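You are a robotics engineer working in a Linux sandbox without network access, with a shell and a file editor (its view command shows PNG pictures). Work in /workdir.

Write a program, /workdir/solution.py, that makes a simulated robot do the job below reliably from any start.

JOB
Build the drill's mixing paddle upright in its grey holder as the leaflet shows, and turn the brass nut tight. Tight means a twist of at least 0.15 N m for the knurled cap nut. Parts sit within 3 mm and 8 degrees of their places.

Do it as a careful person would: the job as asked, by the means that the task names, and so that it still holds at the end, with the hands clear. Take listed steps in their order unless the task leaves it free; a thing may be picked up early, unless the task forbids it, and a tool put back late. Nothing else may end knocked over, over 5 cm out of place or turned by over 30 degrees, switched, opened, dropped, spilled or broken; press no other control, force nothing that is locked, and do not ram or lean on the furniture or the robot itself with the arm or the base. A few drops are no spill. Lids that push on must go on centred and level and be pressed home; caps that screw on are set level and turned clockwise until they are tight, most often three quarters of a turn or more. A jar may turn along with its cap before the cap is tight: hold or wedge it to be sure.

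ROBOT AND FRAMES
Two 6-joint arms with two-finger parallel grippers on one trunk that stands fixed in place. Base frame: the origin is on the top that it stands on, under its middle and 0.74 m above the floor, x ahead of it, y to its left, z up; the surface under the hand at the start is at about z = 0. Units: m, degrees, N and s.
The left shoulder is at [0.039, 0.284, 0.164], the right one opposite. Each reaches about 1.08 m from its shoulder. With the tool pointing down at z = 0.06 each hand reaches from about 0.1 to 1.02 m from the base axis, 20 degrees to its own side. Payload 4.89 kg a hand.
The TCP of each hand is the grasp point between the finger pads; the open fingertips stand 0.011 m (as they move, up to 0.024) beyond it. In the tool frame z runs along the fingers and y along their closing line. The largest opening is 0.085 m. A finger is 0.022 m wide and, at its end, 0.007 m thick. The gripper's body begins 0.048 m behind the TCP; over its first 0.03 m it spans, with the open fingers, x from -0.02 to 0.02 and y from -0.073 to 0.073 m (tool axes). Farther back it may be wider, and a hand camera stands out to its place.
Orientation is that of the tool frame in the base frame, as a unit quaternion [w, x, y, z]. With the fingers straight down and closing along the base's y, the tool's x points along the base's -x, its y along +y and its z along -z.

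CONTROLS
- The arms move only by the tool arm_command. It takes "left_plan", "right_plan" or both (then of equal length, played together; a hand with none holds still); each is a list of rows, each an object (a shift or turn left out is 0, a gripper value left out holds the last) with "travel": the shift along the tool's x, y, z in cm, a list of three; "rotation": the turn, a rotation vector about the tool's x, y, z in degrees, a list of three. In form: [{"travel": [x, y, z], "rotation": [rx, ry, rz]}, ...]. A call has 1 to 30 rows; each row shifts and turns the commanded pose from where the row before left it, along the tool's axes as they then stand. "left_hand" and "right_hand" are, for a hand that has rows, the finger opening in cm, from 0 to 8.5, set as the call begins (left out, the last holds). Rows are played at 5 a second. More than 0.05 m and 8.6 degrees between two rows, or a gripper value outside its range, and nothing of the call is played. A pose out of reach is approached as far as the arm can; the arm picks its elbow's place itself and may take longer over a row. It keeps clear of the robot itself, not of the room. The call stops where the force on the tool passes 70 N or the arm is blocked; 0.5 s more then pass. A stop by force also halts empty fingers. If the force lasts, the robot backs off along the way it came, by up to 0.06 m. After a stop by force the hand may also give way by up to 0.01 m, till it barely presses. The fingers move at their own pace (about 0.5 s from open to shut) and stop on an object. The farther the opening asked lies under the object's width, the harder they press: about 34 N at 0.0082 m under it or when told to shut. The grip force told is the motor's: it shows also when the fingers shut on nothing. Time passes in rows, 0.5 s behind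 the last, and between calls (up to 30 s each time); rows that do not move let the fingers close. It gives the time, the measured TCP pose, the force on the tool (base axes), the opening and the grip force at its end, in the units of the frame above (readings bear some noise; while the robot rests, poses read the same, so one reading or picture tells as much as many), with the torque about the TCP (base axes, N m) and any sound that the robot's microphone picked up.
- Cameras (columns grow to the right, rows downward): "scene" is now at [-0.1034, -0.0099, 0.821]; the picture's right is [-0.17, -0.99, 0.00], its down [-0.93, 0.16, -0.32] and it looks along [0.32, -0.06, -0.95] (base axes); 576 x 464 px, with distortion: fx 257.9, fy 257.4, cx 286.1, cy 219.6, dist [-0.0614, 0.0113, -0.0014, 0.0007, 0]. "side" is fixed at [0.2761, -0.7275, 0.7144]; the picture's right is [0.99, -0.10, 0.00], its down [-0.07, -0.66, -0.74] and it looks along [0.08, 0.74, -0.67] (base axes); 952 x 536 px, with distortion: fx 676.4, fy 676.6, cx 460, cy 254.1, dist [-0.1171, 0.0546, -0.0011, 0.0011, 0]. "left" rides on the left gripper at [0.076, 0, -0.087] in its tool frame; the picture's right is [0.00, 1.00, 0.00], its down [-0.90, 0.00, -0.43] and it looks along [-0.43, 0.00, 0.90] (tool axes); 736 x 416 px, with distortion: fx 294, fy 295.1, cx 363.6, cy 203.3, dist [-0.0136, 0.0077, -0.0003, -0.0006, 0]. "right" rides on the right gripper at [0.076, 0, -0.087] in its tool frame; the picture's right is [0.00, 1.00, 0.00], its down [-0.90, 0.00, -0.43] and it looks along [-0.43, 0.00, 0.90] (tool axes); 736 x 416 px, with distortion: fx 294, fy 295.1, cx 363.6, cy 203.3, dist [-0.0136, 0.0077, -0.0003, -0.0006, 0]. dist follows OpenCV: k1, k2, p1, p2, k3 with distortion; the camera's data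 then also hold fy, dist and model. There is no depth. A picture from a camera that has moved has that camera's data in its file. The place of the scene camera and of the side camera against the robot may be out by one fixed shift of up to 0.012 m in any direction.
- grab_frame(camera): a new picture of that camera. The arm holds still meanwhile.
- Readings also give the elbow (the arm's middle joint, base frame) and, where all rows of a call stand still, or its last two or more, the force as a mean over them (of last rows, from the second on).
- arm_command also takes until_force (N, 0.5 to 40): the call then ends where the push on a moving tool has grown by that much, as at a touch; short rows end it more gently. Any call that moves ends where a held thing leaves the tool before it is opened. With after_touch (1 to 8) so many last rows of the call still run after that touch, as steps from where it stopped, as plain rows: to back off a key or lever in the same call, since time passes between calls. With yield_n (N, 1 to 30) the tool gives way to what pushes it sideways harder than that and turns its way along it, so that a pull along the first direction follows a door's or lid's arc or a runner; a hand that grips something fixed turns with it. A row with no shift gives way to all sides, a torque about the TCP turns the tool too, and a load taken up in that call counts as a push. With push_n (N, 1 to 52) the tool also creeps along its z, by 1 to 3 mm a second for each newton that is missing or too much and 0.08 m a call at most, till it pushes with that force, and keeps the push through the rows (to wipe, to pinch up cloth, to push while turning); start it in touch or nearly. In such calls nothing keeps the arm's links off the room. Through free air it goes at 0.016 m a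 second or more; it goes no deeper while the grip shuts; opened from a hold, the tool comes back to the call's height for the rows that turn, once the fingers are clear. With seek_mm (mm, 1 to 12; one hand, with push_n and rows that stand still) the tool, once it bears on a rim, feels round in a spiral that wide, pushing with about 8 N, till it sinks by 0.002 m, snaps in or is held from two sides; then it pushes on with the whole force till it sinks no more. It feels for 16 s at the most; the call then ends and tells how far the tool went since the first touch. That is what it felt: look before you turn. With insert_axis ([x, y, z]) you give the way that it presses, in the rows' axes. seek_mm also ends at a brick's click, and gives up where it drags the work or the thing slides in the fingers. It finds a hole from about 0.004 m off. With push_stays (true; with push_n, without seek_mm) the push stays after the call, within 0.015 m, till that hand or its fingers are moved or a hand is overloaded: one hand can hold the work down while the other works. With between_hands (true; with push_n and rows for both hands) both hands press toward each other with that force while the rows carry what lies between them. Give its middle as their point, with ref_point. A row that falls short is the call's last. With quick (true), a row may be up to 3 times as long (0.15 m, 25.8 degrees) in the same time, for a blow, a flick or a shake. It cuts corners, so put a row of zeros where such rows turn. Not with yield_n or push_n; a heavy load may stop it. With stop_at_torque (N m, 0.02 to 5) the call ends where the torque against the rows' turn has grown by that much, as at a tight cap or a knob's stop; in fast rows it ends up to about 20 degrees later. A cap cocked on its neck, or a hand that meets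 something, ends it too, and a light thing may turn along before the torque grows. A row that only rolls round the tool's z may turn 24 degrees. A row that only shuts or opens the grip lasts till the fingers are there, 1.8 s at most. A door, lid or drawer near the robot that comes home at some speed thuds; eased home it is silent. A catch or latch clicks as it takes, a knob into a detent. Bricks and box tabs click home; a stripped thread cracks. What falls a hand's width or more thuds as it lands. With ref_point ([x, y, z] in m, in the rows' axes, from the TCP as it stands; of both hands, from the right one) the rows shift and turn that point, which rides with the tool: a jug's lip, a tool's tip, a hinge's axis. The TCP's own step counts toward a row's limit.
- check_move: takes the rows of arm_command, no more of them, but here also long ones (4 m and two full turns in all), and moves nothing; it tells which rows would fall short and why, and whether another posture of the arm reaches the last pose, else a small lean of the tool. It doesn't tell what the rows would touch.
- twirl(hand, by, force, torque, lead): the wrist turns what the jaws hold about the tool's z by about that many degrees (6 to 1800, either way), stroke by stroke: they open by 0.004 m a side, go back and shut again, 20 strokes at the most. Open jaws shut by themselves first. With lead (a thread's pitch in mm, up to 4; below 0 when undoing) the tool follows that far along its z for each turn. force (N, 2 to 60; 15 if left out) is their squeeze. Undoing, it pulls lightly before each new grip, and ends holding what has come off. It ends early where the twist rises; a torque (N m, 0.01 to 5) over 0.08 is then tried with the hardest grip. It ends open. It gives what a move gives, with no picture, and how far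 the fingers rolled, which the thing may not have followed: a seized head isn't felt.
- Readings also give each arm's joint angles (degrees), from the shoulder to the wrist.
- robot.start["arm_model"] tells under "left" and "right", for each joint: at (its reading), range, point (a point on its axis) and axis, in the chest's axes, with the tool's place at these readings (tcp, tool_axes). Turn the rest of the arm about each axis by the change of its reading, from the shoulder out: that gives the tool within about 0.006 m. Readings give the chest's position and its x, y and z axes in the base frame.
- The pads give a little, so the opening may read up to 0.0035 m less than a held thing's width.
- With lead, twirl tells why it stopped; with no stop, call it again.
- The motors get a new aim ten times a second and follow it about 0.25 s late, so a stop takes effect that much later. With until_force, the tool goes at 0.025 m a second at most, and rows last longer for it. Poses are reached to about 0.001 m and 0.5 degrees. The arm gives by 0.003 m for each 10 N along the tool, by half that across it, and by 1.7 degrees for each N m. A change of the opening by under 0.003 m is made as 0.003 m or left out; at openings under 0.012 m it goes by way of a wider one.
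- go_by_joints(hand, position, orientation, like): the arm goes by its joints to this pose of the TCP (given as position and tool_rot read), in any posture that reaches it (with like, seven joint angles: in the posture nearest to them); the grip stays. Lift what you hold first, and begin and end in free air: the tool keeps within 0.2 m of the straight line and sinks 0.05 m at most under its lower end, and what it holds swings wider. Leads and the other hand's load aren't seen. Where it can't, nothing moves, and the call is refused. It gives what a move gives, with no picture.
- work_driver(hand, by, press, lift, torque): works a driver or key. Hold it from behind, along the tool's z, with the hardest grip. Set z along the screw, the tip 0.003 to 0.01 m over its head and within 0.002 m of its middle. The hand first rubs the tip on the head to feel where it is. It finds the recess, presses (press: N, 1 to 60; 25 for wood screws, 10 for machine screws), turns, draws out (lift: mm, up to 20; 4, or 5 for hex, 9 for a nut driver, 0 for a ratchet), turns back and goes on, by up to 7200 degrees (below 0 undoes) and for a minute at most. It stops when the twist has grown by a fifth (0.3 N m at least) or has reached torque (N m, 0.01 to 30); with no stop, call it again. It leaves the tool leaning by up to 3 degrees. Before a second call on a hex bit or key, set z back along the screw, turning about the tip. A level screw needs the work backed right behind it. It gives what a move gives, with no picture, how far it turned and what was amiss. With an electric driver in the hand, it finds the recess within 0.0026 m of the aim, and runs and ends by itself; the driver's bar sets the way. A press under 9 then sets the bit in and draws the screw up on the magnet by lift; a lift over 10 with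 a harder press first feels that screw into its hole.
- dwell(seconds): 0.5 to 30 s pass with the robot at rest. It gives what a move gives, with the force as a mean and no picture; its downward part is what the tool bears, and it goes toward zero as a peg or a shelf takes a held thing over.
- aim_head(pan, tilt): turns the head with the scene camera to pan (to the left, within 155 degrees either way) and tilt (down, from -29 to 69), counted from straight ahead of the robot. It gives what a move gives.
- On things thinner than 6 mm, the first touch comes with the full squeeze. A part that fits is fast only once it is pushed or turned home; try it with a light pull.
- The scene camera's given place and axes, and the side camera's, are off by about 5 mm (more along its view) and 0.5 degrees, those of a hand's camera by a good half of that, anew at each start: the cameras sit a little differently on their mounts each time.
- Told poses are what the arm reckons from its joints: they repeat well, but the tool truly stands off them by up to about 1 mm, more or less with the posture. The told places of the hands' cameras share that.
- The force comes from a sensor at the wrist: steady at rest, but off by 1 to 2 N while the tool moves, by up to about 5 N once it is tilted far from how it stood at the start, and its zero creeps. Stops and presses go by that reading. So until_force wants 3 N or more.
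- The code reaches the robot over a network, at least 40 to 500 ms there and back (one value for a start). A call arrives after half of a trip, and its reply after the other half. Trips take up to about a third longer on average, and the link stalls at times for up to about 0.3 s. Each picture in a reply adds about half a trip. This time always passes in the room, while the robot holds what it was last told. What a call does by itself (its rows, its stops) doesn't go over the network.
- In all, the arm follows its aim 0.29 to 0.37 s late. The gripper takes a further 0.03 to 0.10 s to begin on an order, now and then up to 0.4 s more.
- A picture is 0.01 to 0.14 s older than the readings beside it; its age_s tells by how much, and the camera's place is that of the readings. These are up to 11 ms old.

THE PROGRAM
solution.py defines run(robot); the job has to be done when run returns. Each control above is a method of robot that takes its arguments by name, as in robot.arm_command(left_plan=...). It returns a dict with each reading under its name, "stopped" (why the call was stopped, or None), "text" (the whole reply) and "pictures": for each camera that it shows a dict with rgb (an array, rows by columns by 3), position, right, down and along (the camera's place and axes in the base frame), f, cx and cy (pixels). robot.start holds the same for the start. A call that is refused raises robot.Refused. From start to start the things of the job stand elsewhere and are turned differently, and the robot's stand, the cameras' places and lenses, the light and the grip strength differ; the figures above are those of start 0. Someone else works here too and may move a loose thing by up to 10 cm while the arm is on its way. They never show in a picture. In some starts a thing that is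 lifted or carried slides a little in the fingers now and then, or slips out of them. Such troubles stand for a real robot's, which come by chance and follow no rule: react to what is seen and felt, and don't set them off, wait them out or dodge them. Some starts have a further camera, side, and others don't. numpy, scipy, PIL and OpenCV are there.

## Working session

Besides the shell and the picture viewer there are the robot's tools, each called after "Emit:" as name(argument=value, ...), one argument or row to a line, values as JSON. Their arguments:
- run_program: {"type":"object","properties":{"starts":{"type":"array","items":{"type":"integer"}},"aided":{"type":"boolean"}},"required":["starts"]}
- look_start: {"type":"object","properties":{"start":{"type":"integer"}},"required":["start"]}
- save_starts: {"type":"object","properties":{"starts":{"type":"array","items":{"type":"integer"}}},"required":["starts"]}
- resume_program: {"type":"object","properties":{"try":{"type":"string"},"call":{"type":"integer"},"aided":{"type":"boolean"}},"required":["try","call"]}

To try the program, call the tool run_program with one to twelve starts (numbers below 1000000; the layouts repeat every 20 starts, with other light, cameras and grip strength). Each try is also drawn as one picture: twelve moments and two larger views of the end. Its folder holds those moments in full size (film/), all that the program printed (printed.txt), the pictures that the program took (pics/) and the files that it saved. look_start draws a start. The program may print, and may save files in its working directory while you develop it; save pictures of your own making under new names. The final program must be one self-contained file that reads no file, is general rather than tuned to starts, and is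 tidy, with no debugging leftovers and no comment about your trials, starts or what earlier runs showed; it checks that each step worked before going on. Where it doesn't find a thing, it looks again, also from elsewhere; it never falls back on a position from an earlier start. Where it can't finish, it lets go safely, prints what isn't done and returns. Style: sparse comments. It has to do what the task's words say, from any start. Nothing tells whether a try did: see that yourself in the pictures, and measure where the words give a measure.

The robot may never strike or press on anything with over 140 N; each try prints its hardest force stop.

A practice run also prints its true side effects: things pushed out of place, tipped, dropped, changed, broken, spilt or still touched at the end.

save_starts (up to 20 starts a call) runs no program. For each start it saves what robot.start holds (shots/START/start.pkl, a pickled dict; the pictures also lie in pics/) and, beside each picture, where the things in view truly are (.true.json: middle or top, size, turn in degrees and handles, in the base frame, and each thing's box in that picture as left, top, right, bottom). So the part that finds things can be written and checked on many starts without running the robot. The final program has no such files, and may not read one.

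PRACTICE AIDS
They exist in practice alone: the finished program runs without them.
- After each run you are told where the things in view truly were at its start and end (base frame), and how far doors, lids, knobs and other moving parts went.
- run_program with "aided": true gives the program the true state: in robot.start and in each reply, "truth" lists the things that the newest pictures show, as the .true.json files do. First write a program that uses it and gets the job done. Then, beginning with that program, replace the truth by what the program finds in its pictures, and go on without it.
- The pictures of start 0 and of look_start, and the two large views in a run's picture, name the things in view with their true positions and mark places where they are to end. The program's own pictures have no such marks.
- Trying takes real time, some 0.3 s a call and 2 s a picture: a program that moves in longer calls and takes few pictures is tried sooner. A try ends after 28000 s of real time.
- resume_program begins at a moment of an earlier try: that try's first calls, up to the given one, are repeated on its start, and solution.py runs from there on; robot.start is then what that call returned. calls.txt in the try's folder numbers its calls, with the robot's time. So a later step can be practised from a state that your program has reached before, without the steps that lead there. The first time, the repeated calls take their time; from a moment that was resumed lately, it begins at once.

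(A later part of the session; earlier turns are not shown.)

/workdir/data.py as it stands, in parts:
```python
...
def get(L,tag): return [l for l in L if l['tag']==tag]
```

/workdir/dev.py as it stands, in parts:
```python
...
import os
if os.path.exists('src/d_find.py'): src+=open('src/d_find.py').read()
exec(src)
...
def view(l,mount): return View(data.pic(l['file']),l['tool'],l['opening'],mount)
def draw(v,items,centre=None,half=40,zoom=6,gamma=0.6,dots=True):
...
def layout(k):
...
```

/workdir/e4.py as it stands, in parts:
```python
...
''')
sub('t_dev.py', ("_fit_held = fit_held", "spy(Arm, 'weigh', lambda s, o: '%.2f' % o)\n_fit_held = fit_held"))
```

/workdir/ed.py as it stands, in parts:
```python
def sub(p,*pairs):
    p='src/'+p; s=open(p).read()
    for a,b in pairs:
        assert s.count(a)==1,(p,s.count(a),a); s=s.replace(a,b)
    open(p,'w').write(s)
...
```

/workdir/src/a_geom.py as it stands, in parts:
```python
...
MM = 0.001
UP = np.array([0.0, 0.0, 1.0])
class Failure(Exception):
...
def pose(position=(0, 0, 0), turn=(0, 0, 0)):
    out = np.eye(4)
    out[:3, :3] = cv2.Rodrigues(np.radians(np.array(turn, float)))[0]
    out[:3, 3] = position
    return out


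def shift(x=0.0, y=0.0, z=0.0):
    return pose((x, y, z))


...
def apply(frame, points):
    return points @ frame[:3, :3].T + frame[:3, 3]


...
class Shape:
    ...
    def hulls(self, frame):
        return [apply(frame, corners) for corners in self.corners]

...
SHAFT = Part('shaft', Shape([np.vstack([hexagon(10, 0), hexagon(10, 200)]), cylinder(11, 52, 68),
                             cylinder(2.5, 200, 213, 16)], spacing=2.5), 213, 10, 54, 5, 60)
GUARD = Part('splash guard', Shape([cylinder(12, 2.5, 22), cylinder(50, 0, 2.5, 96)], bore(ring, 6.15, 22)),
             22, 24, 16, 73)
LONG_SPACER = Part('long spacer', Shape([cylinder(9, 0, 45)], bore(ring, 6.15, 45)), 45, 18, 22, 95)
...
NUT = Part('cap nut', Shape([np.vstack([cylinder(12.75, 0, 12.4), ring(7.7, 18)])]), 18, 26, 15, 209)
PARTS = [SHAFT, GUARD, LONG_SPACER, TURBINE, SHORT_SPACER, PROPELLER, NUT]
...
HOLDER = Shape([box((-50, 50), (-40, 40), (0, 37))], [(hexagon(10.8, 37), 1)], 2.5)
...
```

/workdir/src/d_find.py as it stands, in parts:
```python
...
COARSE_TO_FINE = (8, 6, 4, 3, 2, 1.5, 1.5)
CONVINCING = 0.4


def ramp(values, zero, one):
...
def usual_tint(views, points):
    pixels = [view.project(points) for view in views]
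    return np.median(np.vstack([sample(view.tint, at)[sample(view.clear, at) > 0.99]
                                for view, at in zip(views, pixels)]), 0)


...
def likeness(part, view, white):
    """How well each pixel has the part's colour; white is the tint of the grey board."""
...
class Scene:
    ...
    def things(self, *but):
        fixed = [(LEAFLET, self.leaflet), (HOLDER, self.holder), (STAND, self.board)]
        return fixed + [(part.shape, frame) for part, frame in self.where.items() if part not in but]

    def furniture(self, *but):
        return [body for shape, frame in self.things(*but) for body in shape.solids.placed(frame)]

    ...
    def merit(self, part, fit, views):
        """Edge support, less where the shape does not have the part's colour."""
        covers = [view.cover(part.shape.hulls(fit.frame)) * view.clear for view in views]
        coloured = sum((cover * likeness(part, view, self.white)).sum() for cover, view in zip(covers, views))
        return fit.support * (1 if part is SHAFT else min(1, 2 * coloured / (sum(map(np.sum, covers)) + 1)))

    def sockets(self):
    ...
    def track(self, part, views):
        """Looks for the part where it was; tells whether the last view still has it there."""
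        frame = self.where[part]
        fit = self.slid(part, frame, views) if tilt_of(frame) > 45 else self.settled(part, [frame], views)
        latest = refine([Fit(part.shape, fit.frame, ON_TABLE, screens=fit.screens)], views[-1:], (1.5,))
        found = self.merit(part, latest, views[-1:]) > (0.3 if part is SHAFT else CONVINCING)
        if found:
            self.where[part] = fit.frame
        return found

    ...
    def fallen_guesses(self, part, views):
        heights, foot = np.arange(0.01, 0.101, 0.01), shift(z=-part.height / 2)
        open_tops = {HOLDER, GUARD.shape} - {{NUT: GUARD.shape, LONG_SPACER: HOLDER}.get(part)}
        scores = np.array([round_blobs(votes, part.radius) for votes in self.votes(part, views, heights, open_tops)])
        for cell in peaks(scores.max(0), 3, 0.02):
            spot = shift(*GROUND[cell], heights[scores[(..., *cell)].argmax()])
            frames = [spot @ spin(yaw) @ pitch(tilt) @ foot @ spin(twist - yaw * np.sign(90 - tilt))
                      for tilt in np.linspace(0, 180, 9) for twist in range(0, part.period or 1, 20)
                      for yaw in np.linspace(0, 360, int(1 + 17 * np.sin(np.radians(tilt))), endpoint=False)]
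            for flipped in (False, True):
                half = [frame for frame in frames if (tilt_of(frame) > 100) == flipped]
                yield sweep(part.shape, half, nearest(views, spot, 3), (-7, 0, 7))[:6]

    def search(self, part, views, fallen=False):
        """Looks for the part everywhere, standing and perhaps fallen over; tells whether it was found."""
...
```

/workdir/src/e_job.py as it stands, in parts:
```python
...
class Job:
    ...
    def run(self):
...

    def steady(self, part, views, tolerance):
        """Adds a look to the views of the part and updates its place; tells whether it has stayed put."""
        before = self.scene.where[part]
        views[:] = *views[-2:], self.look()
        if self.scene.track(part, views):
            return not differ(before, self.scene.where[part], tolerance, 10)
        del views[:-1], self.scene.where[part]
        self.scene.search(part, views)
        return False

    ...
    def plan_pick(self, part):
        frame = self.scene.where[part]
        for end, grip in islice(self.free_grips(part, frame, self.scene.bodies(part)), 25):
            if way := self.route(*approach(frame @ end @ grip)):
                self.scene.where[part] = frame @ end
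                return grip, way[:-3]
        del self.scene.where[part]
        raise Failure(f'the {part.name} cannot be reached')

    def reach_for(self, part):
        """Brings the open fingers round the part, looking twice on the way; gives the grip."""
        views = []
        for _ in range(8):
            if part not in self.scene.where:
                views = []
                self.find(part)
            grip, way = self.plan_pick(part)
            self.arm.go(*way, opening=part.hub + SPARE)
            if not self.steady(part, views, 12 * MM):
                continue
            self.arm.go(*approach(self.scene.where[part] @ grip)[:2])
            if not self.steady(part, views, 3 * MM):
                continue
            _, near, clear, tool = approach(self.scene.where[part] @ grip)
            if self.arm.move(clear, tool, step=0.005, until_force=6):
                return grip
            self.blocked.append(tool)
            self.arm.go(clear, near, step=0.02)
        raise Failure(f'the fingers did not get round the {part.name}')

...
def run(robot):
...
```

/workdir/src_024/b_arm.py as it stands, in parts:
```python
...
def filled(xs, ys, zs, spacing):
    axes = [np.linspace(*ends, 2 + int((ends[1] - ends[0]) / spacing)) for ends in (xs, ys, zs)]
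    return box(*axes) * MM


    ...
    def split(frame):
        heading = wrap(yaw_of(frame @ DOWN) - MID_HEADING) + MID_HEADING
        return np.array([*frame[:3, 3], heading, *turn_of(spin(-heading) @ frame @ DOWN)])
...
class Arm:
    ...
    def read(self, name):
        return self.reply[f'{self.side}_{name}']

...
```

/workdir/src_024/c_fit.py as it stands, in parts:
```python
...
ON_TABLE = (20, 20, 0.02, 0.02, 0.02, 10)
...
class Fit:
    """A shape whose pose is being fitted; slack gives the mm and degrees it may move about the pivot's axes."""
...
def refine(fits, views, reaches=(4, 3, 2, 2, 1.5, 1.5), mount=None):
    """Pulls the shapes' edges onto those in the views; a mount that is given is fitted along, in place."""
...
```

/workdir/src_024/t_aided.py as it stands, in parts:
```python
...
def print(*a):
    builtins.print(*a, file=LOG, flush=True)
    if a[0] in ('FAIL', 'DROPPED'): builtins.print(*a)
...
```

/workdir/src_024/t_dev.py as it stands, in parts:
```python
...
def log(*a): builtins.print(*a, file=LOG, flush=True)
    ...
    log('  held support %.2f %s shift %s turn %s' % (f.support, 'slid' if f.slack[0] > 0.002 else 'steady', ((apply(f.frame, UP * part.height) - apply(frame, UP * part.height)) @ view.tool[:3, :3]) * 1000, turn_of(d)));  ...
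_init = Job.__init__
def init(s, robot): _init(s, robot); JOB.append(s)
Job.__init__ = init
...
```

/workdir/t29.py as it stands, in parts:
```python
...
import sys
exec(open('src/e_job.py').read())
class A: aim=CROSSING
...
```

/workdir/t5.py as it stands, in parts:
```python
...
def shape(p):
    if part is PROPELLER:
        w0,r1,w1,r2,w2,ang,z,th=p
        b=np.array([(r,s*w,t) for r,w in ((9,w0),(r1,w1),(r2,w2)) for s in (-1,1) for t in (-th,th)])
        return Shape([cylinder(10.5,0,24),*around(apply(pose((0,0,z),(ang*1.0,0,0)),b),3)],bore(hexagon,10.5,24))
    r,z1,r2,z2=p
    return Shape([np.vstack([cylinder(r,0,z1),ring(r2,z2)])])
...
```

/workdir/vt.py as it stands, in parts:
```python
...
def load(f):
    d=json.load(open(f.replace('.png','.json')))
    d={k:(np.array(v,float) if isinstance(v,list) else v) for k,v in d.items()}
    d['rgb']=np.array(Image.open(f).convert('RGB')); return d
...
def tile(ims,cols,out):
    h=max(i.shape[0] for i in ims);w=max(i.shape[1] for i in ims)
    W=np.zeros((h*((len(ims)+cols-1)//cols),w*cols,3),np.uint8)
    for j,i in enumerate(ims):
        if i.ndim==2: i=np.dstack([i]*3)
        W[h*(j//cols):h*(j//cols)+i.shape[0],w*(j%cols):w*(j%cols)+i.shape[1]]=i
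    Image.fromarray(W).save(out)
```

```bash
cd /workdir && python3 ev.py 035 | grep -v '^    weigh'
```

```text
start202: slid turbine 0.64 [-0.7  0.7 -0.8] [  0.   -0.1 -14.9]
start206: slid cap nut 0.62 [ 0.8  0.2 -0.8] [ 5.8 -1.   0. ]
start210: weigh 1.20
start213: weigh 0.70
start217: GRIP shaft #29 +2s op 10.0->5.6 from [224.  -30.  191.7] at [224.4 -30.8 234.6] 
    slid shaft 0.65 [-1.4  0.6 43.4] [0.3 0.2 0. ]
    track propeller lost
    search propeller  True c [146.3  98.6  20. ] yaw 51.0 tilt 0.0 | 
    track propeller lost
    search propeller  True c [156. 103.  20.] yaw 52.4 tilt 0.0 | 
    track cap nut lost
    search cap nut  False  | 
    search cap nut fallen True c [152.  -25.5  17. ] yaw -0.0 tilt 0.0 | 
    track cap nut lost
    search cap nut  True c [ 199.  -236.3    9. ] yaw 0.0 tilt 0.0 | 
    cap nut: the cap nut cannot be reached; trying again
    search cap nut fallen True c [152.  -25.4  17. ] yaw -1.4 tilt 0.0 | 
    track cap nut lost
    search cap nut  True c [ 270.7 -175.8    7. ] yaw 0.4 tilt 4.9 | 
    cap nut: the cap nut cannot be reached; trying again
    search cap nut fallen True c [151.8 -25.5  17. ] yaw -1.9 tilt 0.0 | 
    track cap nut lost
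    search cap nut  True c [ 276.5 -194.9    9. ] yaw -0.1 tilt 0.0 | 
    track cap nut lost
    search cap nut  True c [150.9 -24.2  17. ] yaw 1.0 tilt 0.0 | 
    track cap nut lost
    search cap nut  False  | 
    search cap nut fallen True c [151.8 -25.5  17. ] yaw -2.3 tilt 0.0 | 
    track cap nut lost
    search cap nut  True c [ 270.3 -175.6    9.2] yaw 0.0 tilt 3.1 | 
    cap nut: the cap nut cannot be reached; trying again
    search cap nut fallen True c [151.8 -25.5  17. ] yaw -1.4 tilt 0.0 | 
    track cap nut lost
    search cap nut  True c [ 276.4 -197.8    9. ] yaw 0.1 tilt 0.0 | 
    track cap nut lost
    search cap nut  True c [151.  -23.7  17. ] yaw -0.8 tilt 0.0 | 
    track cap nut lost
    search cap nut  True c [ 275.4 -191.2    9. ] yaw -0.0 tilt 0.0 | 
    track cap nut lost
    search cap nut  True c [151.6 -24.8  17. ] yaw 0.7 tilt 0.0 | 
    track cap nut lost
    search cap nut  True c [ 201.9 -238.3    9. ] yaw -0.2 tilt 0.0 | 
    cap nut: the cap nut cannot be reached; trying again
    search cap nut fallen True c [151.9 -25.4  17. ] yaw -4.7 tilt 0.0 | 
    track cap nut lost
    search cap nut  False  | 
    search cap nut fallen True c [151.9 -25.5  17. ] yaw 0.7 tilt 0.0 | 
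    track cap nut lost
    search cap nut  True c [ 203.5 -239.3    9. ] yaw -0.1 tilt 0.0 | 
    cap nut: the cap nut cannot be reached; trying again
    search cap nut fallen True c [151.8 -25.5  17. ] yaw -2.1 tilt 0.0 | 
    track cap nut lost
    search cap nut  True c [ 276.9 -193.9    9. ] yaw 0.2 tilt 0.0 | 
    track cap nut lost
    search cap nut  True c [151.1 -24.   17. ] yaw 0.7 tilt 0.0 | 
    track cap nut lost
    search cap nut  False  | 
    search cap nut fallen True c [152.  -25.5  17. ] yaw 0.4 tilt 0.0 | 
    track cap nut lost
    search cap nut  True c [ 217.5 -245.6    9. ] yaw -0.1 tilt 0.0 | 
    cap nut: the cap nut cannot be reached; trying again
    search cap nut fallen True c [151.9 -25.4  17. ] yaw -0.0 tilt 0.0 | 
    track cap nut lost
    search cap nut  False  | 
    search cap nut fallen True c [151.9 -25.5  17. ] yaw 1.9 tilt 0.0 | 
    track cap nut lost
    search cap nut  True c [ 191.2 -228.6    9. ] yaw -0.3 tilt 0.0 | 
    Stopped: the cap nut cannot be reached. Not done: cap nut, tightening the nut
start219: track splash guard lost
    search splash guard  True c [239.  257.1  16.7] yaw -0.7 tilt 4.2 | 
    track splash guard lost
    search splash guard  True c [238.6 283.   11. ] yaw 0.5 tilt 0.0 | 
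start222: weigh 1.60
start226: track short spacer lost
    search short spacer  True c [226.1  14.2  18. ] yaw 0.4 tilt 0.0 | 
    track short spacer lost
    search short spacer  True c [233.6  17.8  18. ] yaw -0.6 tilt 0.0 | 
    slid short spacer 0.46 [-2.9 -0.3  3.2] [-0.3 -0.   0. ]
    slid cap nut 0.58 [ 2.8 -0.1 -1.7] [ 9.9  0.1 -0. ]
start230: propeller: the fingers missed the propeller; trying again
    track propeller lost
    search propeller  True c [166.4  75.7  20. ] yaw 54.9 tilt 0.0 | 
start233: turbine: the fingers missed the turbine; trying again
    track turbine lost
    search turbine  True c [ -5.9 310.2  12. ] yaw 3.0 tilt 0.0 | 
start237: track cap nut lost
    search cap nut  False  | 
    search cap nut fallen True c [151.5 -25.1  17. ] yaw 1.7 tilt 0.0 | 
    track cap nut lost
    search cap nut  False  | 
    search cap nut fallen True c [151.2 -25.4  17. ] yaw 2.7 tilt 0.0 | 
    track cap nut lost
    search cap nut  False  | 
    search cap nut fallen True c [151.4 -25.2  17. ] yaw 1.1 tilt 0.0 | 
    track cap nut lost
    search cap nut  False  | 
    search cap nut fallen True c [151.4 -25.2  17. ] yaw 3.3 tilt 0.0 | 
    track cap nut lost
    search cap nut  False  | 
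    search cap nut fallen True c [151.4 -25.1  17. ] yaw 1.3 tilt 0.0 | 
    track cap nut lost
    search cap nut  False  | 
    search cap nut fallen True c [151.4 -25.2  17. ] yaw -2.3 tilt 0.0 | 
    track cap nut lost
    search cap nut  True c [ 271.4 -216.7    9. ] yaw 0.2 tilt 0.0 | 
    track cap nut lost
    search cap nut  False  | 
    cap nut: the fingers did not get round the cap nut; trying again
    search cap nut fallen True c [151.3 -25.3  17. ] yaw 1.0 tilt 0.0 | 
    track cap nut lost
    search cap nut  False  | 
    search cap nut fallen True c [151.3 -25.2  17. ] yaw 2.7 tilt 0.0 | 
    track cap nut lost
    search cap nut  False  | 
    search cap nut fallen True c [151.4 -25.3  17. ] yaw 2.9 tilt 0.0 | 
    track cap nut lost
    search cap nut  False  | 
    search cap nut fallen True c [151.4 -25.2  17. ] yaw 0.8 tilt 0.0 | 
    track cap nut lost
    search cap nut  False  | 
    search cap nut fallen True c [151.3 -25.2  17. ] yaw 2.5 tilt 0.0 | 
    track cap nut lost
    search cap nut  False  | 
    search cap nut fallen True c [151.4 -25.   17. ] yaw 2.5 tilt 0.0 | 
    track cap nut lost
    search cap nut  False  | 
    search cap nut fallen True c [151.3 -25.3  17. ] yaw 2.6 tilt 0.0 | 
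    track cap nut lost
    search cap nut  False  | 
    search cap nut fallen True c [151.5 -25.2  17. ] yaw -3.2 tilt 0.0 | 
    track cap nut lost
    search cap nut  False  | 
    cap nut: the fingers did not get round the cap nut; trying again
    search cap nut fallen True c [151.5 -25.3  17. ] yaw 2.1 tilt 0.0 | 
    track cap nut lost
    search cap nut  False  | 
    search cap nut fallen True c [151.3 -25.2  17. ] yaw -4.1 tilt 0.0 | 
    track cap nut lost
    search cap nut  False  | 
    search cap nut fallen True c [151.4 -25.3  17. ] yaw -4.3 tilt 0.0 | 
    track cap nut lost
    search cap nut  False  | 
    search cap nut fallen True c [151.4 -25.2  17. ] yaw 3.0 tilt 0.0 | 
    track cap nut lost
    search cap nut  False  | 
    search cap nut fallen True c [151.5 -25.3  17. ] yaw -2.6 tilt 0.0 | 
    track cap nut lost
    search cap nut  False  | 
    search cap nut fallen True c [151.4 -25.1  17. ] yaw -3.9 tilt 0.0 | 
    track cap nut lost
    search cap nut  False  | 
    search cap nut fallen True c [151.4 -25.3  17. ] yaw 2.0 tilt 0.0 | 
    track cap nut lost
    search cap nut  False  | 
    search cap nut fallen True c [151.3 -25.3  17. ] yaw 3.3 tilt 0.0 | 
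    track cap nut lost
    search cap nut  False  | 
    cap nut: the fingers did not get round the cap nut; trying again
    search cap nut fallen True c [151.4 -25.2  17. ] yaw 2.1 tilt 0.0 | 
    track cap nut lost
    search cap nut  False  | 
    search cap nut fallen True c [151.5 -25.2  17. ] yaw -4.8 tilt 0.0 | 
    track cap nut lost
    search cap nut  False  | 
    search cap nut fallen True c [151.4 -25.2  17. ] yaw 2.2 tilt 0.0 | 
    track cap nut lost
    search cap nut  False  | 
    search cap nut fallen True c [151.4 -25.1  17. ] yaw -0.7 tilt 0.0 | 
    track cap nut lost
    search cap nut  False  | 
    search cap nut fallen True c [151.5 -25.2  17. ] yaw 1.6 tilt 0.0 | 
    track cap nut lost
    search cap nut  False  | 
    search cap nut fallen True c [151.3 -25.3  17. ] yaw 4.0 tilt 0.0 | 
    track cap nut lost
    search cap nut  False  | 
    search cap nut fallen True c [151.2 -25.2  17. ] yaw 2.3 tilt 0.0 | 
    track cap nut lost
    search cap nut  False  | 
    search cap nut fallen True c [151.4 -25.4  17. ] yaw -0.1 tilt 0.0 | 
    track cap nut lost
    search cap nut  False  | 
    cap nut: the fingers did not get round the cap nut; trying again
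    search cap nut fallen True c [151.5 -25.   17. ] yaw 2.3 tilt 0.0 | 
    track cap nut lost
    search cap nut  False  | 
    search cap nut fallen True c [151.5 -25.1  17. ] yaw -0.9 tilt 0.0 | 
    track cap nut lost
    search cap nut  True c [ 275.7 -200.3    9. ] yaw 0.0 tilt 0.0 | 
    track cap nut lost
    search cap nut  False  | 
    search cap nut fallen True c [151.5 -25.1  17. ] yaw -4.6 tilt 0.0 | 
    track cap nut lost
    search cap nut  False  | 
    search cap nut fallen True c [151.5 -25.2  17. ] yaw 2.7 tilt 0.0 | 
    track cap nut lost
    search cap nut  False  | 
    search cap nut fallen True c [151.5 -25.1  17. ] yaw -0.8 tilt 0.0 | 
    track cap nut lost
    search cap nut  False  | 
    search cap nut fallen True c [151.6 -25.1  17. ] yaw 2.9 tilt 0.0 | 
    track cap nut lost
    search cap nut  False  | 
    search cap nut fallen True c [151.3 -25.   17. ] yaw -5.4 tilt 0.0 | 
    track cap nut lost
    search cap nut  False  | 
    cap nut: the fingers did not get round the cap nut; trying again
    search cap nut fallen True c [151.5 -25.2  17. ] yaw -1.5 tilt 0.0 | 
    track cap nut lost
    search cap nut  True c [ 293.9 -165.9    9. ] yaw -0.3 tilt 0.0 | 
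    track cap nut lost
    search cap nut  False  | 
    search cap nut fallen True c [151.3 -25.2  17. ] yaw 1.0 tilt 0.0 | 
    track cap nut lost
    search cap nut  False  | 
    search cap nut fallen True c [151.2 -25.   17. ] yaw 3.4 tilt 0.0 | 
    track cap nut lost
    search cap nut  False  | 
    search cap nut fallen True c [151.5 -25.   17. ] yaw 0.2 tilt 0.0 | 
    track cap nut lost
    search cap nut  False  | 
    search cap nut fallen True c [151.4 -25.2  17. ] yaw -4.5 tilt 0.0 | 
    track cap nut lost
    search cap nut  False  | 
    search cap nut fallen True c [151.4 -25.2  17. ] yaw 4.7 tilt 0.0 | 
    track cap nut lost
    search cap nut  False  | 
    search cap nut fallen True c [151.5 -25.2  17. ] yaw -0.6 tilt 0.0 | 
    track cap nut lost
    search cap nut  False  | 
    cap nut: the fingers did not get round the cap nut; trying again
    search cap nut fallen True c [151.4 -25.2  17. ] yaw 1.0 tilt 0.0 | 
    track cap nut lost
    search cap nut  False  | 
    search cap nut fallen True c [151.3 -25.3  17. ] yaw 0.6 tilt 0.0 | 
    track cap nut lost
    search cap nut  False  | 
    search cap nut fallen True c [151.5 -25.3  17. ] yaw 2.6 tilt 0.0 | 
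    track cap nut lost
    search cap nut  True c [ 224.2 -245.9    8.3] yaw 0.0 tilt 11.1 | 
    Stopped: the cap nut cannot be reached. Not done: cap nut, tightening the nut
start239: weigh 1.90
```

```bash
cd /workdir && for s in 217 237; do grep -n -m1 -B8 'track cap nut False' runs/035_start$s/log.txt | cut -c1-220; done; cat vt.py
```

```text
212-   #183 t252   [ 214.8 -171.9  299.5] tilt 0.2 yaw 69.3 F [-0.5, 0.1, -0.2] M [0.0, -0.07, -0.01] op 0.0355 
213-   #185 t254  {'right_hand': 8.5} [ 196.1 -218.6  275. ] tilt 0.1 yaw 69.3 F [-0.7, -0.1, 1.2] M [0.02, -0.09, 0.01] op 0.0851 
214-   #186 look 39
215-fit_built propeller c [ 213.8 -171.8  197.6] yaw 57.9 tilt 0.1 | 
216-track_holder True [ 214.2 -170.9    0. ] tilt 0.0 yaw 57.6 | None
217-plan_pick == cap nut lean 24 z 28.9
218-   #188 t259  {'right_hand': 4.2} [175.2 -21.3 299.8] tilt 24.0 yaw 9.0 F [-0.1, 0.0, -0.2] M [0.0, -0.02, 0.02] op 0.0425 
219-   #189 look 40
220:track cap nut False c [151.9 -25.5  17. ] yaw -0.9 tilt 0.0 | 
197-   #174 t251   [ 214.6 -170.1  299.6] tilt 0.1 yaw 58.3 F [0.0, 0.3, -0.7] M [-0.05, 0.01, -0.03] op 0.0349 
198-   #176 t254  {'right_hand': 8.5} [ 188.1 -214.6  275.1] tilt 0.3 yaw 58.3 F [-0.1, 0.2, -0.1] M [-0.04, 0.01, -0.02] op 0.0853 
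199-   #177 look 36
200-fit_built propeller c [ 214.1 -171.2  196.6] yaw 57.2 tilt 0.1 | 
201-track_holder True [ 214.4 -170.7   -0. ] tilt 0.0 yaw 57.8 | None
202-plan_pick == cap nut lean 24 z 28.9
203-   #179 t258  {'right_hand': 4.2} [173.9 -21.6 300.2] tilt 23.8 yaw 10.9 F [0.8, -0.6, -0.1] M [0.05, 0.12, -0.05] op 0.042 
204-   #180 look 37
205:track cap nut False c [151.4 -25.   17. ] yaw 0.6 tilt 0.0 | 
import numpy as np, json, cv2, glob
from PIL import Image
def load(f):
    d=json.load(open(f.replace('.png','.json')))
    d={k:(np.array(v,float) if isinstance(v,list) else v) for k,v in d.items()}
    d['rgb']=np.array(Image.open(f).convert('RGB')); return d
def proj(c,P):
    d=np.asarray(P,float)-c['position']; z=d@c['along']; x=d@c['right']/z; y=d@c['down']/z
    k1,k2,p1,p2,k3=c['dist']; r=x*x+y*y; s=1+k1*r+k2*r*r+k3*r**3
    return np.stack([c['f']*(x*s+2*p1*x*y+p2*(r+2*x*x))+c['cx'],c['fy']*(y*s+p1*(r+2*y*y)+2*p2*x*y)+c['cy']],-1)
def rect(c,o,u,v,half,res,grid=0.005,gain=1.0):
    hu,hv=half if isinstance(half,tuple) else (half,half)
    a=np.arange(-hu,hu+res/2,res); b=np.arange(-hv,hv+res/2,res); A,B=np.meshgrid(a,b)
    P=np.array(o)+A[...,None]*np.array(u)+B[...,None]*np.array(v)
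    uv=proj(c,P).astype(np.float32)
    im=cv2.remap(c['rgb'],uv[...,0],uv[...,1],cv2.INTER_CUBIC)
    im=np.clip((im/255.)**0.7*255*gain,0,255).astype(np.uint8)
    if grid:
        for g in np.arange(-(hu//grid)*grid,hu,grid):
            for h in np.arange(-(hv//grid)*grid,hv,grid):
                i,j=int(round((h+hv)/res)),int(round((g+hu)/res))
                im[max(i-1,0):i+1,max(j-1,0):j+1]=(0,255,0) if abs(g)>1e-6 and abs(h)>1e-6 else (255,0,255)
    return im
def tile(ims,cols,out):
    h=max(i.shape[0] for i in ims);w=max(i.shape[1] for i in ims)
    W=np.zeros((h*((len(ims)+cols-1)//cols),w*cols,3),np.uint8)
    for j,i in enumerate(ims):
        if i.ndim==2: i=np.dstack([i]*3)
        W[h*(j//cols):h*(j//cols)+i.shape[0],w*(j%cols):w*(j%cols)+i.shape[1]]=i
    Image.fromarray(W).save(out)
```

```bash
cd /workdir && cat > t41.py <<'E'
from dev import *
ims=[]
for s,i in ((217,40),(237,37)):
    L=data.run(f'runs/035_start{s}'); v=view(L[i],L[i]['mount']); sc=layout(17)
    ims.append(draw(v,[(NUT.shape,sc.where[NUT])],zoom=1,gamma=0.8))
    ims.append(draw(v,[(NUT.shape,sc.where[NUT])],centre=sc.where[NUT][:3,3],half=40,zoom=5,gamma=0.8))
tile(ims,2,'v/a.png')
E
python3 t41.py
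```

```text
(no output)
```

View /workdir/v/a.png

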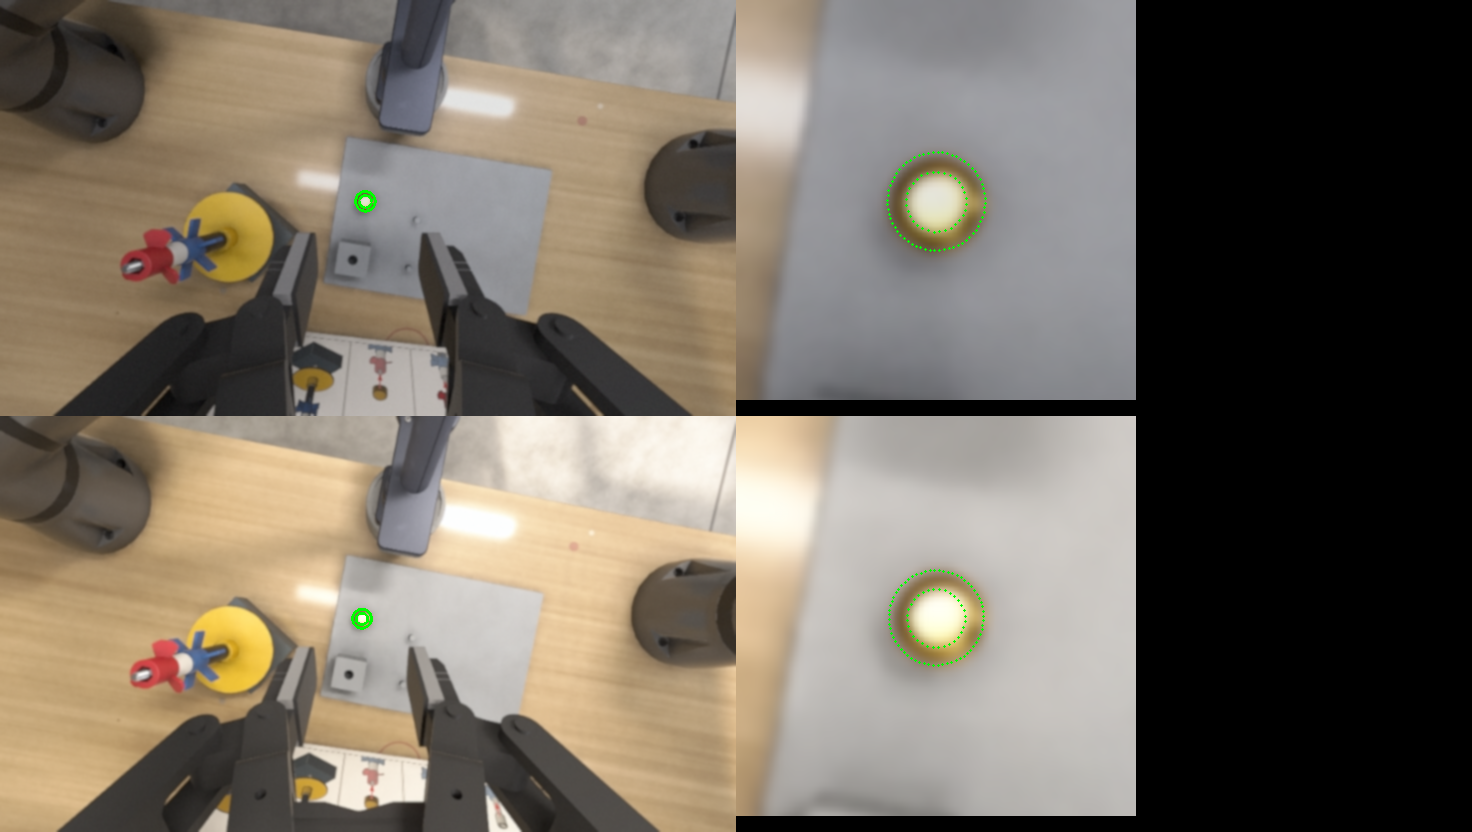

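```bash
cd /workdir && cat > t42.py <<'E'
# collects the recorded close looks with the true pose of the part looked at
from dev import *
import glob,re,pickle,sys
from multiprocessing import Pool
BY={p.name:p for p in PARTS}
def one(d):
    k=int(d.split('start')[1])
    try: L=data.run(d); lines=open(d+'/log.txt').read().split('\n')
    except Exception: return []
    if len(L)<8 or 'file' not in L[5]: return []
    sc=layout(k%20); mount=L[-1]['mount']
    white=usual_tint([view(l,mount) for l in L[:6]],apply(sc.board,filled((-90,90),(-130,130),(8,8),10)))
    out=[];look=None;where={};built=[];holder=sc.holder;part=None
    for l in lines:
        m=re.match(r'   #\d+ look (\d+)',l)
        if m: look=int(m[1])
        m=re.match(r'track_holder True \[(.*?)\] tilt \S+ yaw (\S+)',l)
        if m: holder=pose(np.array(m[1].split(),float)*MM,(0,0,float(m[2])))
        m=re.match(r'track ([a-z ]+) (True|False) c \[(.*?)\] yaw (\S+) tilt (\S+)',l)
        if m and m[1] in BY and float(m[5])<1 and look<len(L) and 'file' in L[look]:
            p=BY[m[1]]; c=np.array(m[3].split(),float)*MM
            out.append(dict(run=d,look=L[look],mount=mount,white=white,part=p.name,ok=m[2]=='True',frame=pose(c-UP*p.height/2,(0,0,float(m[4]))),holder=holder,layout=k%20))
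    return out
if __name__=='__main__':
    ds=[d for d in sorted(glob.glob('runs/0*_start*')) if int(d[5:8]) in (17,18,19,20,21,22,23,24,27,33,34,35)]
    with Pool(4) as P: R=sum(P.map(one,ds),[])
    pickle.dump(R,open('steady.pkl','wb')); print(len(ds),len(R))
E
nproc; time python3 t42.py; ls runs | sed 's/_start.*//' | uniq -c | tr '\n' ' '
```

```text
2
101 1458
      1 002       1 003       1 004       1 005       1 006       1 007       1 008       1 009       2 010       6 011      12 012       2 013       6 014       8 015       6 016      12 017      12 018       6 019       5 020       6 021       1 022       6 023       5 024       6 025       6 026      12 027      12 033      12 034      12 035 
real	0m13.017s
user	0m19.850s
sys	0m4.100s
```

```bash
cd /workdir && cat > t43.py <<'E'
from dev import *
import pickle
from multiprocessing import Pool
BY={p.name:p for p in PARTS}
R=pickle.load(open('steady.pkl','rb'))
def one(r):
    p=BY[r['part']]; v=view(r['look'],r['mount']); sc=layout(r['layout']); sc.white=r['white']; sc.holder=r['holder']
    sc.where={q:f for q,f in sc.where.items() if PARTS.index(q)>PARTS.index(p)}
    for q in PARTS[:PARTS.index(p)]: sc.where[q]=sc.holder@shift(z=q.seat); sc.built.append(q)
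    fit=refine([Fit(p.shape,r['frame'],ON_TABLE,screens=sc.furniture(p))],[v],(1.5,))
    return fit.support, sc.merit(p,fit,[v])
if __name__=='__main__':
    with Pool(2) as P: S=np.array(P.map(one,R))
    pickle.dump(S,open('steady_s.pkl','wb'))
    for p in PARTS[1:]:
        idx=[i for i,r in enumerate(R) if r['part']==p.name]
        ok=[i for i in idx if R[i]['ok']]; no=[i for i in idx if not R[i]['ok']]
        print(p.name,len(ok),'support',np.sort(S[ok,0])[:5],'colour',np.sort(S[ok,1]/S[ok,0])[:6],'merit',np.sort(S[ok,1])[:6])
        if no: print('    lost',len(no),'support',np.sort(S[no,0])[::-1][:6],'merit',np.sort(S[no,1])[::-1][:6])
E
time python3 t43.py
```

```text
splash guard 134 support [0.17 0.18 0.22 0.3  0.34] colour [0.44 0.76 0.87 0.94 0.97 1.  ] merit [0.1  0.17 0.18 0.22 0.32 0.33]
    lost 1 support [0.] merit [0.]
long spacer 209 support [0.   0.   0.   0.   0.35] colour [0.38 1.   1.   1.   1.   1.  ] merit [0.   0.   0.   0.   0.13 0.4 ]
turbine 146 support [0.24 0.24 0.32 0.47 0.49] colour [0.96 1.   1.   1.   1.   1.  ] merit [0.24 0.24 0.32 0.47 0.49 0.5 ]
    lost 4 support [0.12 0.03 0.01 0.01] merit [0.09 0.   0.   0.  ]
short spacer 183 support [0.   0.16 0.29 0.32 0.34] colour [0. 0. 1. 1. 1. 1.] merit [0.   0.   0.   0.32 0.34 0.47]
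    lost 6 support [0.07 0.05 0.03 0.02 0.   0.  ] merit [0.07 0.05 0.03 0.02 0.   0.  ]
propeller 175 support [0.37 0.46 0.49 0.57 0.61] colour [1. 1. 1. 1. 1. 1.] merit [0.37 0.46 0.49 0.57 0.61 0.62]
    lost 6 support [0.07 0.02 0.01 0.01 0.01 0.  ] merit [0.07 0.   0.   0.   0.   0.  ]
cap nut 331 support [0. 0. 0. 0. 0.] colour [0.66 0.75 0.77 0.77 0.83 0.9 ] merit [0. 0. 0. 0. 0. 0.]
    lost 80 support [0.79 0.79 0.78 0.78 0.78 0.77] merit [0.32 0.31 0.31 0.3  0.3  0.3 ]/workdir/t43.py:18: RuntimeWarning: invalid value encountered in divide
  print(p.name,len(ok),'support',np.sort(S[ok,0])[:5],'colour',np.sort(S[ok,1]/S[ok,0])[:6],'merit',np.sort(S[ok,1])[:6])

real	0m38.926s
user	0m59.072s
sys	0m13.204s
```

```bash
cd /workdir && cp -r src src_035 && cat ed.py && python3 - <<'E'
from ed import sub
sub('src/d_find.py','''CONVINCING = 0.4
''','''CONVINCING = 0.4
SAME_COLOUR = {NUT: GUARD.shape, LONG_SPACER: HOLDER}
''')
sub('src/d_find.py','''        covers = [view.cover(part.shape.hulls(fit.frame)) * view.clear for view in views]
        coloured = sum((cover * likeness(part, view, self.white)).sum() for cover, view in zip(covers, views))
        return fit.support * (1 if part is SHAFT else min(1, 2 * coloured / (sum(map(np.sum, covers)) + 1)))
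''','''        decoys = [hull for shape, frame in self.things() if shape is SAME_COLOUR.get(part)
                  for hull in shape.hulls(frame)]
        coloured, area = 0, 1
        for view in views:
            cover, telling = view.cover(part.shape.hulls(fit.frame)) * view.clear, 1 - view.cover(decoys)
            coloured += (cover * telling * likeness(part, view, self.white)).sum()
            area += (cover * (0.3 + 0.7 * telling)).sum()
        return fit.support * (1 if part is SHAFT else min(1, 2 * coloured / area))
''')
sub('src/d_find.py','''        """Looks for the part where it was; tells whether the last view still has it there."""
''','''        """Whether the last view has the part where it was; colour counts less here, as glare can wash it out."""
''')
sub('src/d_find.py','''        found = self.merit(part, latest, views[-1:]) > (0.3 if part is SHAFT else CONVINCING)
''','''        found = (latest.support + self.merit(part, latest, views[-1:])) / 2 > (0.3 if part is SHAFT else CONVINCING)
''')
sub('src/d_find.py','''        open_tops = {HOLDER, GUARD.shape} - {{NUT: GUARD.shape, LONG_SPACER: HOLDER}.get(part)}
''','''        open_tops = {HOLDER, GUARD.shape} - {SAME_COLOUR.get(part)}
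''')
sub('src/e_job.py','''    def steady(self, part, views, tolerance):
''','''    def steady(self, part, grip, views, tolerance):
''')
sub('src/e_job.py','''        del views[:-1], self.scene.where[part]
''','''        self.blocked.append(before @ grip)  # so the next look at that place is from elsewhere
        del views[:-1], self.scene.where[part]
''')
sub('src/e_job.py','self.steady(part, views, 12 * MM)','self.steady(part, grip, views, 12 * MM)')
sub('src/e_job.py','self.steady(part, views, 3 * MM)','self.steady(part, grip, views, 3 * MM)')
sub('src/e_job.py','''        del self.scene.where[part]
        raise Failure(f'the {part.name} cannot be reached')
''','''        del self.scene.where[part], self.blocked[:]
        raise Failure(f'the {part.name} cannot be reached')
''')
E
cat > t44.py <<'E'
# replays the single-view searches of the failed tries, and every survey's search merits
from dev import *
import pickle
BY={p.name:p for p in PARTS}
R=[r for r in pickle.load(open('steady.pkl','rb')) if r['run'] in('runs/035_start217','runs/035_start237') and r['part']=='cap nut']
for r in R[::4]:
    p=NUT; v=view(r['look'],r['mount']); sc=layout(17); sc.white=r['white']; sc.holder=r['holder']; t=sc.where[NUT]; sc.where={}
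    for q in PARTS[:6]: sc.where[q]=sc.holder@shift(z=q.seat); sc.built.append(q)
    sc.where[p]=t; tr=sc.track(p,[v]); del sc.where[p]
    f=sc.search(p,[v]); print(r['run'][-3:],r['frame'][:2,3]*1e3,'track at true place',tr,'search',f and sc.where[p][:3,3]*1e3)
E
python3 t44.py
```

```text
def sub(p,*pairs):
    p='src/'+p; s=open(p).read()
    for a,b in pairs:
        assert s.count(a)==1,(p,s.count(a),a); s=s.replace(a,b)
    open(p,'w').write(s)
def block(p,a,b,new):
    p='src/'+p; s=open(p).read(); i=s.index(a); j=s.index(b,i) if b else len(s); open(p,'w').write(s[:i]+new+s[j:])
217 [151.9 -25.5] track at true place False search [ 198.45 -236.29    0.  ]
217 [ 276.5 -194.9] track at true place True search [150.91 -24.17   8.  ]
217 [ 276.4 -197.8] track at true place True search [151.   -23.74   8.  ]
217 [151.9 -25.4] track at true place False search False
217 [151.1 -24. ] track at true place False search False
237 [151.4 -25. ] track at true place False search False
237 [151.4 -25.2] track at true place False search False
237 [151.3 -25.3] track at true place False search False
237 [151.3 -25.2] track at true place False search False
237 [151.5 -25.3] track at true place False search False
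237 [151.5 -25.3] track at true place False search False
237 [151.4 -25.2] track at true place False search False
237 [151.5 -25.2] track at true place False search False
237 [151.5 -25. ] track at true place False search False
237 [151.5 -25.2] track at true place False search False
237 [151.5 -25.2] track at true place False search [ 276.4  -194.93   -0.  ]
237 [151.5 -25. ] track at true place False search False
237 [151.4 -25.2] track at true place False search FalseTraceback (most recent call last):
  File "<stdin>", line 2, in <module>
  File "/workdir/ed.py", line 2, in sub
    p='src/'+p; s=open(p).read()
                  ~~~~^^^
FileNotFoundError: [Errno 2] No such file or directory: 'src/src/d_find.py'
```

```bash
cd /workdir && python3 - <<'E'
from ed import sub
sub('d_find.py',('''CONVINCING = 0.4
''','''CONVINCING = 0.4
SAME_COLOUR = {NUT: GUARD.shape, LONG_SPACER: HOLDER}
'''),
('''        covers = [view.cover(part.shape.hulls(fit.frame)) * view.clear for view in views]
        coloured = sum((cover * likeness(part, view, self.white)).sum() for cover, view in zip(covers, views))
        return fit.support * (1 if part is SHAFT else min(1, 2 * coloured / (sum(map(np.sum, covers)) + 1)))
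''','''        decoys = [hull for shape, frame in self.things() if shape is SAME_COLOUR.get(part)
                  for hull in shape.hulls(frame)]
        coloured, area = 0, 1
        for view in views:
            cover, telling = view.cover(part.shape.hulls(fit.frame)) * view.clear, 1 - view.cover(decoys)
            coloured += (cover * telling * likeness(part, view, self.white)).sum()
            area += (cover * (0.3 + 0.7 * telling)).sum()
        return fit.support * (1 if part is SHAFT else min(1, 2 * coloured / area))
'''),
('''        """Looks for the part where it was; tells whether the last view still has it there."""
''','''        """Whether the last view has the part where it was; colour counts less here, as glare can wash it out."""
'''),
('''        found = self.merit(part, latest, views[-1:]) > (0.3 if part is SHAFT else CONVINCING)
''','''        found = (latest.support + self.merit(part, latest, views[-1:])) / 2 > (0.3 if part is SHAFT else CONVINCING)
'''),
('''        open_tops = {HOLDER, GUARD.shape} - {{NUT: GUARD.shape, LONG_SPACER: HOLDER}.get(part)}
''','''        open_tops = {HOLDER, GUARD.shape} - {SAME_COLOUR.get(part)}
'''))
sub('e_job.py',('''    def steady(self, part, views, tolerance):
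''','''    def steady(self, part, grip, views, tolerance):
'''),
('''        del views[:-1], self.scene.where[part]
''','''        self.blocked.append(before @ grip)  # so the next look at that place is from elsewhere
        del views[:-1], self.scene.where[part]
'''),
('self.steady(part, views, 12 * MM)','self.steady(part, grip, views, 12 * MM)'),
('self.steady(part, views, 3 * MM)','self.steady(part, grip, views, 3 * MM)'),
('''        del self.scene.where[part]
        raise Failure(f'the {part.name} cannot be reached')
''','''        del self.scene.where[part], self.blocked[:]
        raise Failure(f'the {part.name} cannot be reached')
'''))
E
python3 t44.py; cat t36.py
```

```text
217 [151.9 -25.5] track at true place True search False
217 [ 276.5 -194.9] track at true place True search [150.91 -24.17   8.  ]
217 [ 276.4 -197.8] track at true place True search [151.   -23.74   8.  ]
217 [151.9 -25.4] track at true place True search False
217 [151.1 -24. ] track at true place True search False
237 [151.4 -25. ] track at true place True search False
237 [151.4 -25.2] track at true place True search False
237 [151.3 -25.3] track at true place True search False
237 [151.3 -25.2] track at true place True search False
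237 [151.5 -25.3] track at true place True search False
237 [151.5 -25.3] track at true place True search False
237 [151.4 -25.2] track at true place True search False
237 [151.5 -25.2] track at true place True search False
237 [151.5 -25. ] track at true place True search False
237 [151.5 -25.2] track at true place True search False
237 [151.5 -25.2] track at true place True search False
237 [151.5 -25. ] track at true place True search False
237 [151.4 -25.2] track at true place True search False
from dev import *
import sys, glob, pickle
from multiprocessing import Pool
def surveys():
    best={}
    for f in sorted(glob.glob('runs/*/log.pkl')):
        d=f[:-8]
        if d<'runs/013' or d[5:8] in ('019','021','022'): continue
        best[int(d.split('start')[1])]=d
    return dict(sorted(best.items()))
def job(kd):
    k,d=kd; L=data.run(d); m=np.eye(4); V=[view(l,m) for l in L[:6]]; T=layout(k%20)
    rec=[]; old=best_fit; merits={}
    g=Scene.__init__.__globals__
    def bf(shape,frames,views,*a,**o):
        f=old(shape,frames,views,*a,**o)
        if shape in (BOARD,LEAFLET,HOLDER): rec.append((shape,f,f.support))
        return f
    g['best_fit']=bf; om=Scene.merit
    def merit(self,p,f,v):
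        x=om(self,p,f,v); merits.setdefault(p,[]).append((x,norm((f.frame@shift(z=p.height)-T.where[p]@shift(z=p.height))[:2,3])<0.006)); return x
    Scene.merit=merit; t=time.time()
    try: s=Scene(V,m)
    except Failure: s=None
    g['best_fit']=old; Scene.merit=om
    out='%3d '%k+('tab %5.2f %5.2f %4.2f wh %5.2f %5.2f %4.2f '%(*s.table,*s.white) if s else 'FAIL ')
    for shape,tf in ((BOARD,T.board),(LEAFLET,T.leaflet),(HOLDER,T.holder)):
        f=[r for r in rec if r[0] is shape][-1]; out+='| %.2f>%.2f %2.0f '%(f[2],f[1].support,norm((f[1].frame-tf)[:2,3])*1000)
    if s:
        out+='|'
        for p in PARTS[1:]:
            good=max([x for x,ok in merits.get(p,[]) if ok],default=0); bad=max([x for x,ok in merits.get(p,[]) if not ok],default=0)
            out+=' %.2f'%good+('/%.2f'%bad if bad>0.2 else '')
        lab=s.read_label(V); out+=' lab %d %d'%(lab,abs(wrap(yaw_of(s.holder)-yaw_of(T.holder)))<10)
    return out
if __name__=='__main__':
    S=surveys(); ks=[int(a) for a in sys.argv[1:]] or list(S)
    for o in Pool(2).imap(job,[(k,S[k]) for k in ks]): print(o,flush=True)
```

```bash
cd /workdir && time python3 t36.py > t36.out 2>&1; wc -l t36.out; python3 - <<'E'
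import numpy as np,re
rows=[]
for l in open('/workdir/t36.out'):
    if 'FAIL' in l or 'lab' not in l: print(l.strip()); continue
    k=int(l.split()[0]); seg=l.split('|')
    fx=[[float(x) for x in re.split('[> ]+',s.strip())] for s in seg[1:4]]
    m=seg[4].split('lab'); g=[[float(y) for y in (x+'/0').split('/')[:2]] for x in m[0].split()]
    rows.append((k,fx,g,m[1].split()))
ks=np.array([r[0] for r in rows]); F=np.array([r[1] for r in rows]); G=np.array([r[2] for r in rows])
for i,n in enumerate(['board','leaflet','holder']): o=np.argsort(F[:,i,1])[:3]; print(n,'min support',list(zip(ks[o].tolist(),F[o,i,1].tolist())),'max err',F[:,i,2].max())
for i,n in enumerate(['guard','long','turb','short','prop','nut']): o=np.argsort(G[:,i,0])[:3]; b=G[:,i,1].argmax(); print(n,list(zip(ks[o].tolist(),G[o,i,0].tolist())),'false',ks[b],G[b,i,1])
print('label',[(r[0],r[3]) for r in rows if r[3]!=['1','1']])
E
```

```text
81 t36.out
board min support [(140, 0.37), (32, 0.39), (161, 0.41)] max err 2.0
leaflet min support [(27, 0.4), (7, 0.41), (15, 0.41)] max err 5.0
holder min support [(226, 0.68), (22, 0.71), (140, 0.72)] max err 2.0
guard [(233, 0.49), (188, 0.53), (144, 0.58)] false 0 0.0
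long [(188, 0.5), (29, 0.52), (107, 0.52)] false 2 0.25
turb [(237, 0.43), (13, 0.47), (125, 0.49)] false 107 0.21
short [(29, 0.53), (188, 0.56), (30, 0.57)] false 0 0.0
prop [(188, 0.58), (30, 0.59), (127, 0.6)] false 0 0.0
nut [(144, 0.53), (226, 0.54), (22, 0.58)] false 0 0.0
label []
real	3m49.489s
user	7m25.276s
sys	0m5.573s
```

```bash
cd /workdir && python3 - <<'E'
from ed import sub
sub('t_dev.py',('''_init = Job.__init__
''','''_best_fit = best_fit
def best_fit(shape, frames, views, *a, **k):
    f = _best_fit(shape, frames, views, *a, **k); who = traceback.extract_stack()[-2].name
    if who in ('fit_built', 'track_holder'): log('  margin', who, ([p.name for p in PARTS if p.shape is shape] + ['stack%d' % len(JOB[0].scene.built)])[0].replace(' ', '_'), '%.2f' % f.support)
    return f
_init = Job.__init__
'''))
E
cat > mg.py <<'E'
import sys,glob,re,collections
M=collections.defaultdict(list)
for n in sys.argv[1:]:
  for d in glob.glob('runs/%s_start*'%n):
    k=d.split('start')[1]; part=None
    for l in open(d+'/log.txt'):
        if l.startswith('plan_pick =='): part=l.split('== ')[1].split(' lean')[0]
        m=re.match(r'  held support (\S+)',l)
        if m: M['held '+part].append((float(m[1]),k))
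        m=re.match(r'  margin (\S+ \S+) (\S+)',l)
        if m: M[m[1]].append((float(m[2]),k))
for k in sorted(M): print(k,len(M[k]),' '.join('%.2f@%s'%x for x in sorted(M[k])[:5]))
E
python3 mg.py 027 033 034 035; cat > ev2.py <<'E'
import subprocess,sys,re
out=subprocess.run(['python3','ev.py',sys.argv[1]],capture_output=True,text=True).stdout
for blk in re.split(r'\n(?=start)',out):
    head,*rest=blk.replace(': ',':\n    ',1).split('\n'); rest=[r.strip() for r in rest if r.strip() and not r.strip().startswith('weigh')]
    if rest: print(head,' | '.join(r[:110] for r in rest[:9]),'...' if len(rest)>9 else '')
E
./mk.sh src/t_dev.py
```

```text
held cap nut 88 0.45@188 0.50@44 0.51@183 0.52@125 0.53@213
held long spacer 92 0.41@42 0.46@226 0.48@226 0.49@107 0.49@237
held propeller 92 0.53@144 0.53@33 0.53@34 0.54@33 0.55@226
held shaft 93 0.49@144 0.51@226 0.52@140 0.52@144 0.55@140
held short spacer 92 0.33@34 0.37@107 0.37@34 0.37@40 0.39@144
held splash guard 92 0.53@140 0.54@140 0.55@188 0.55@226 0.55@34
held turbine 92 0.53@176 0.56@176 0.59@34 0.60@34 0.61@148
1430 solution.py
```

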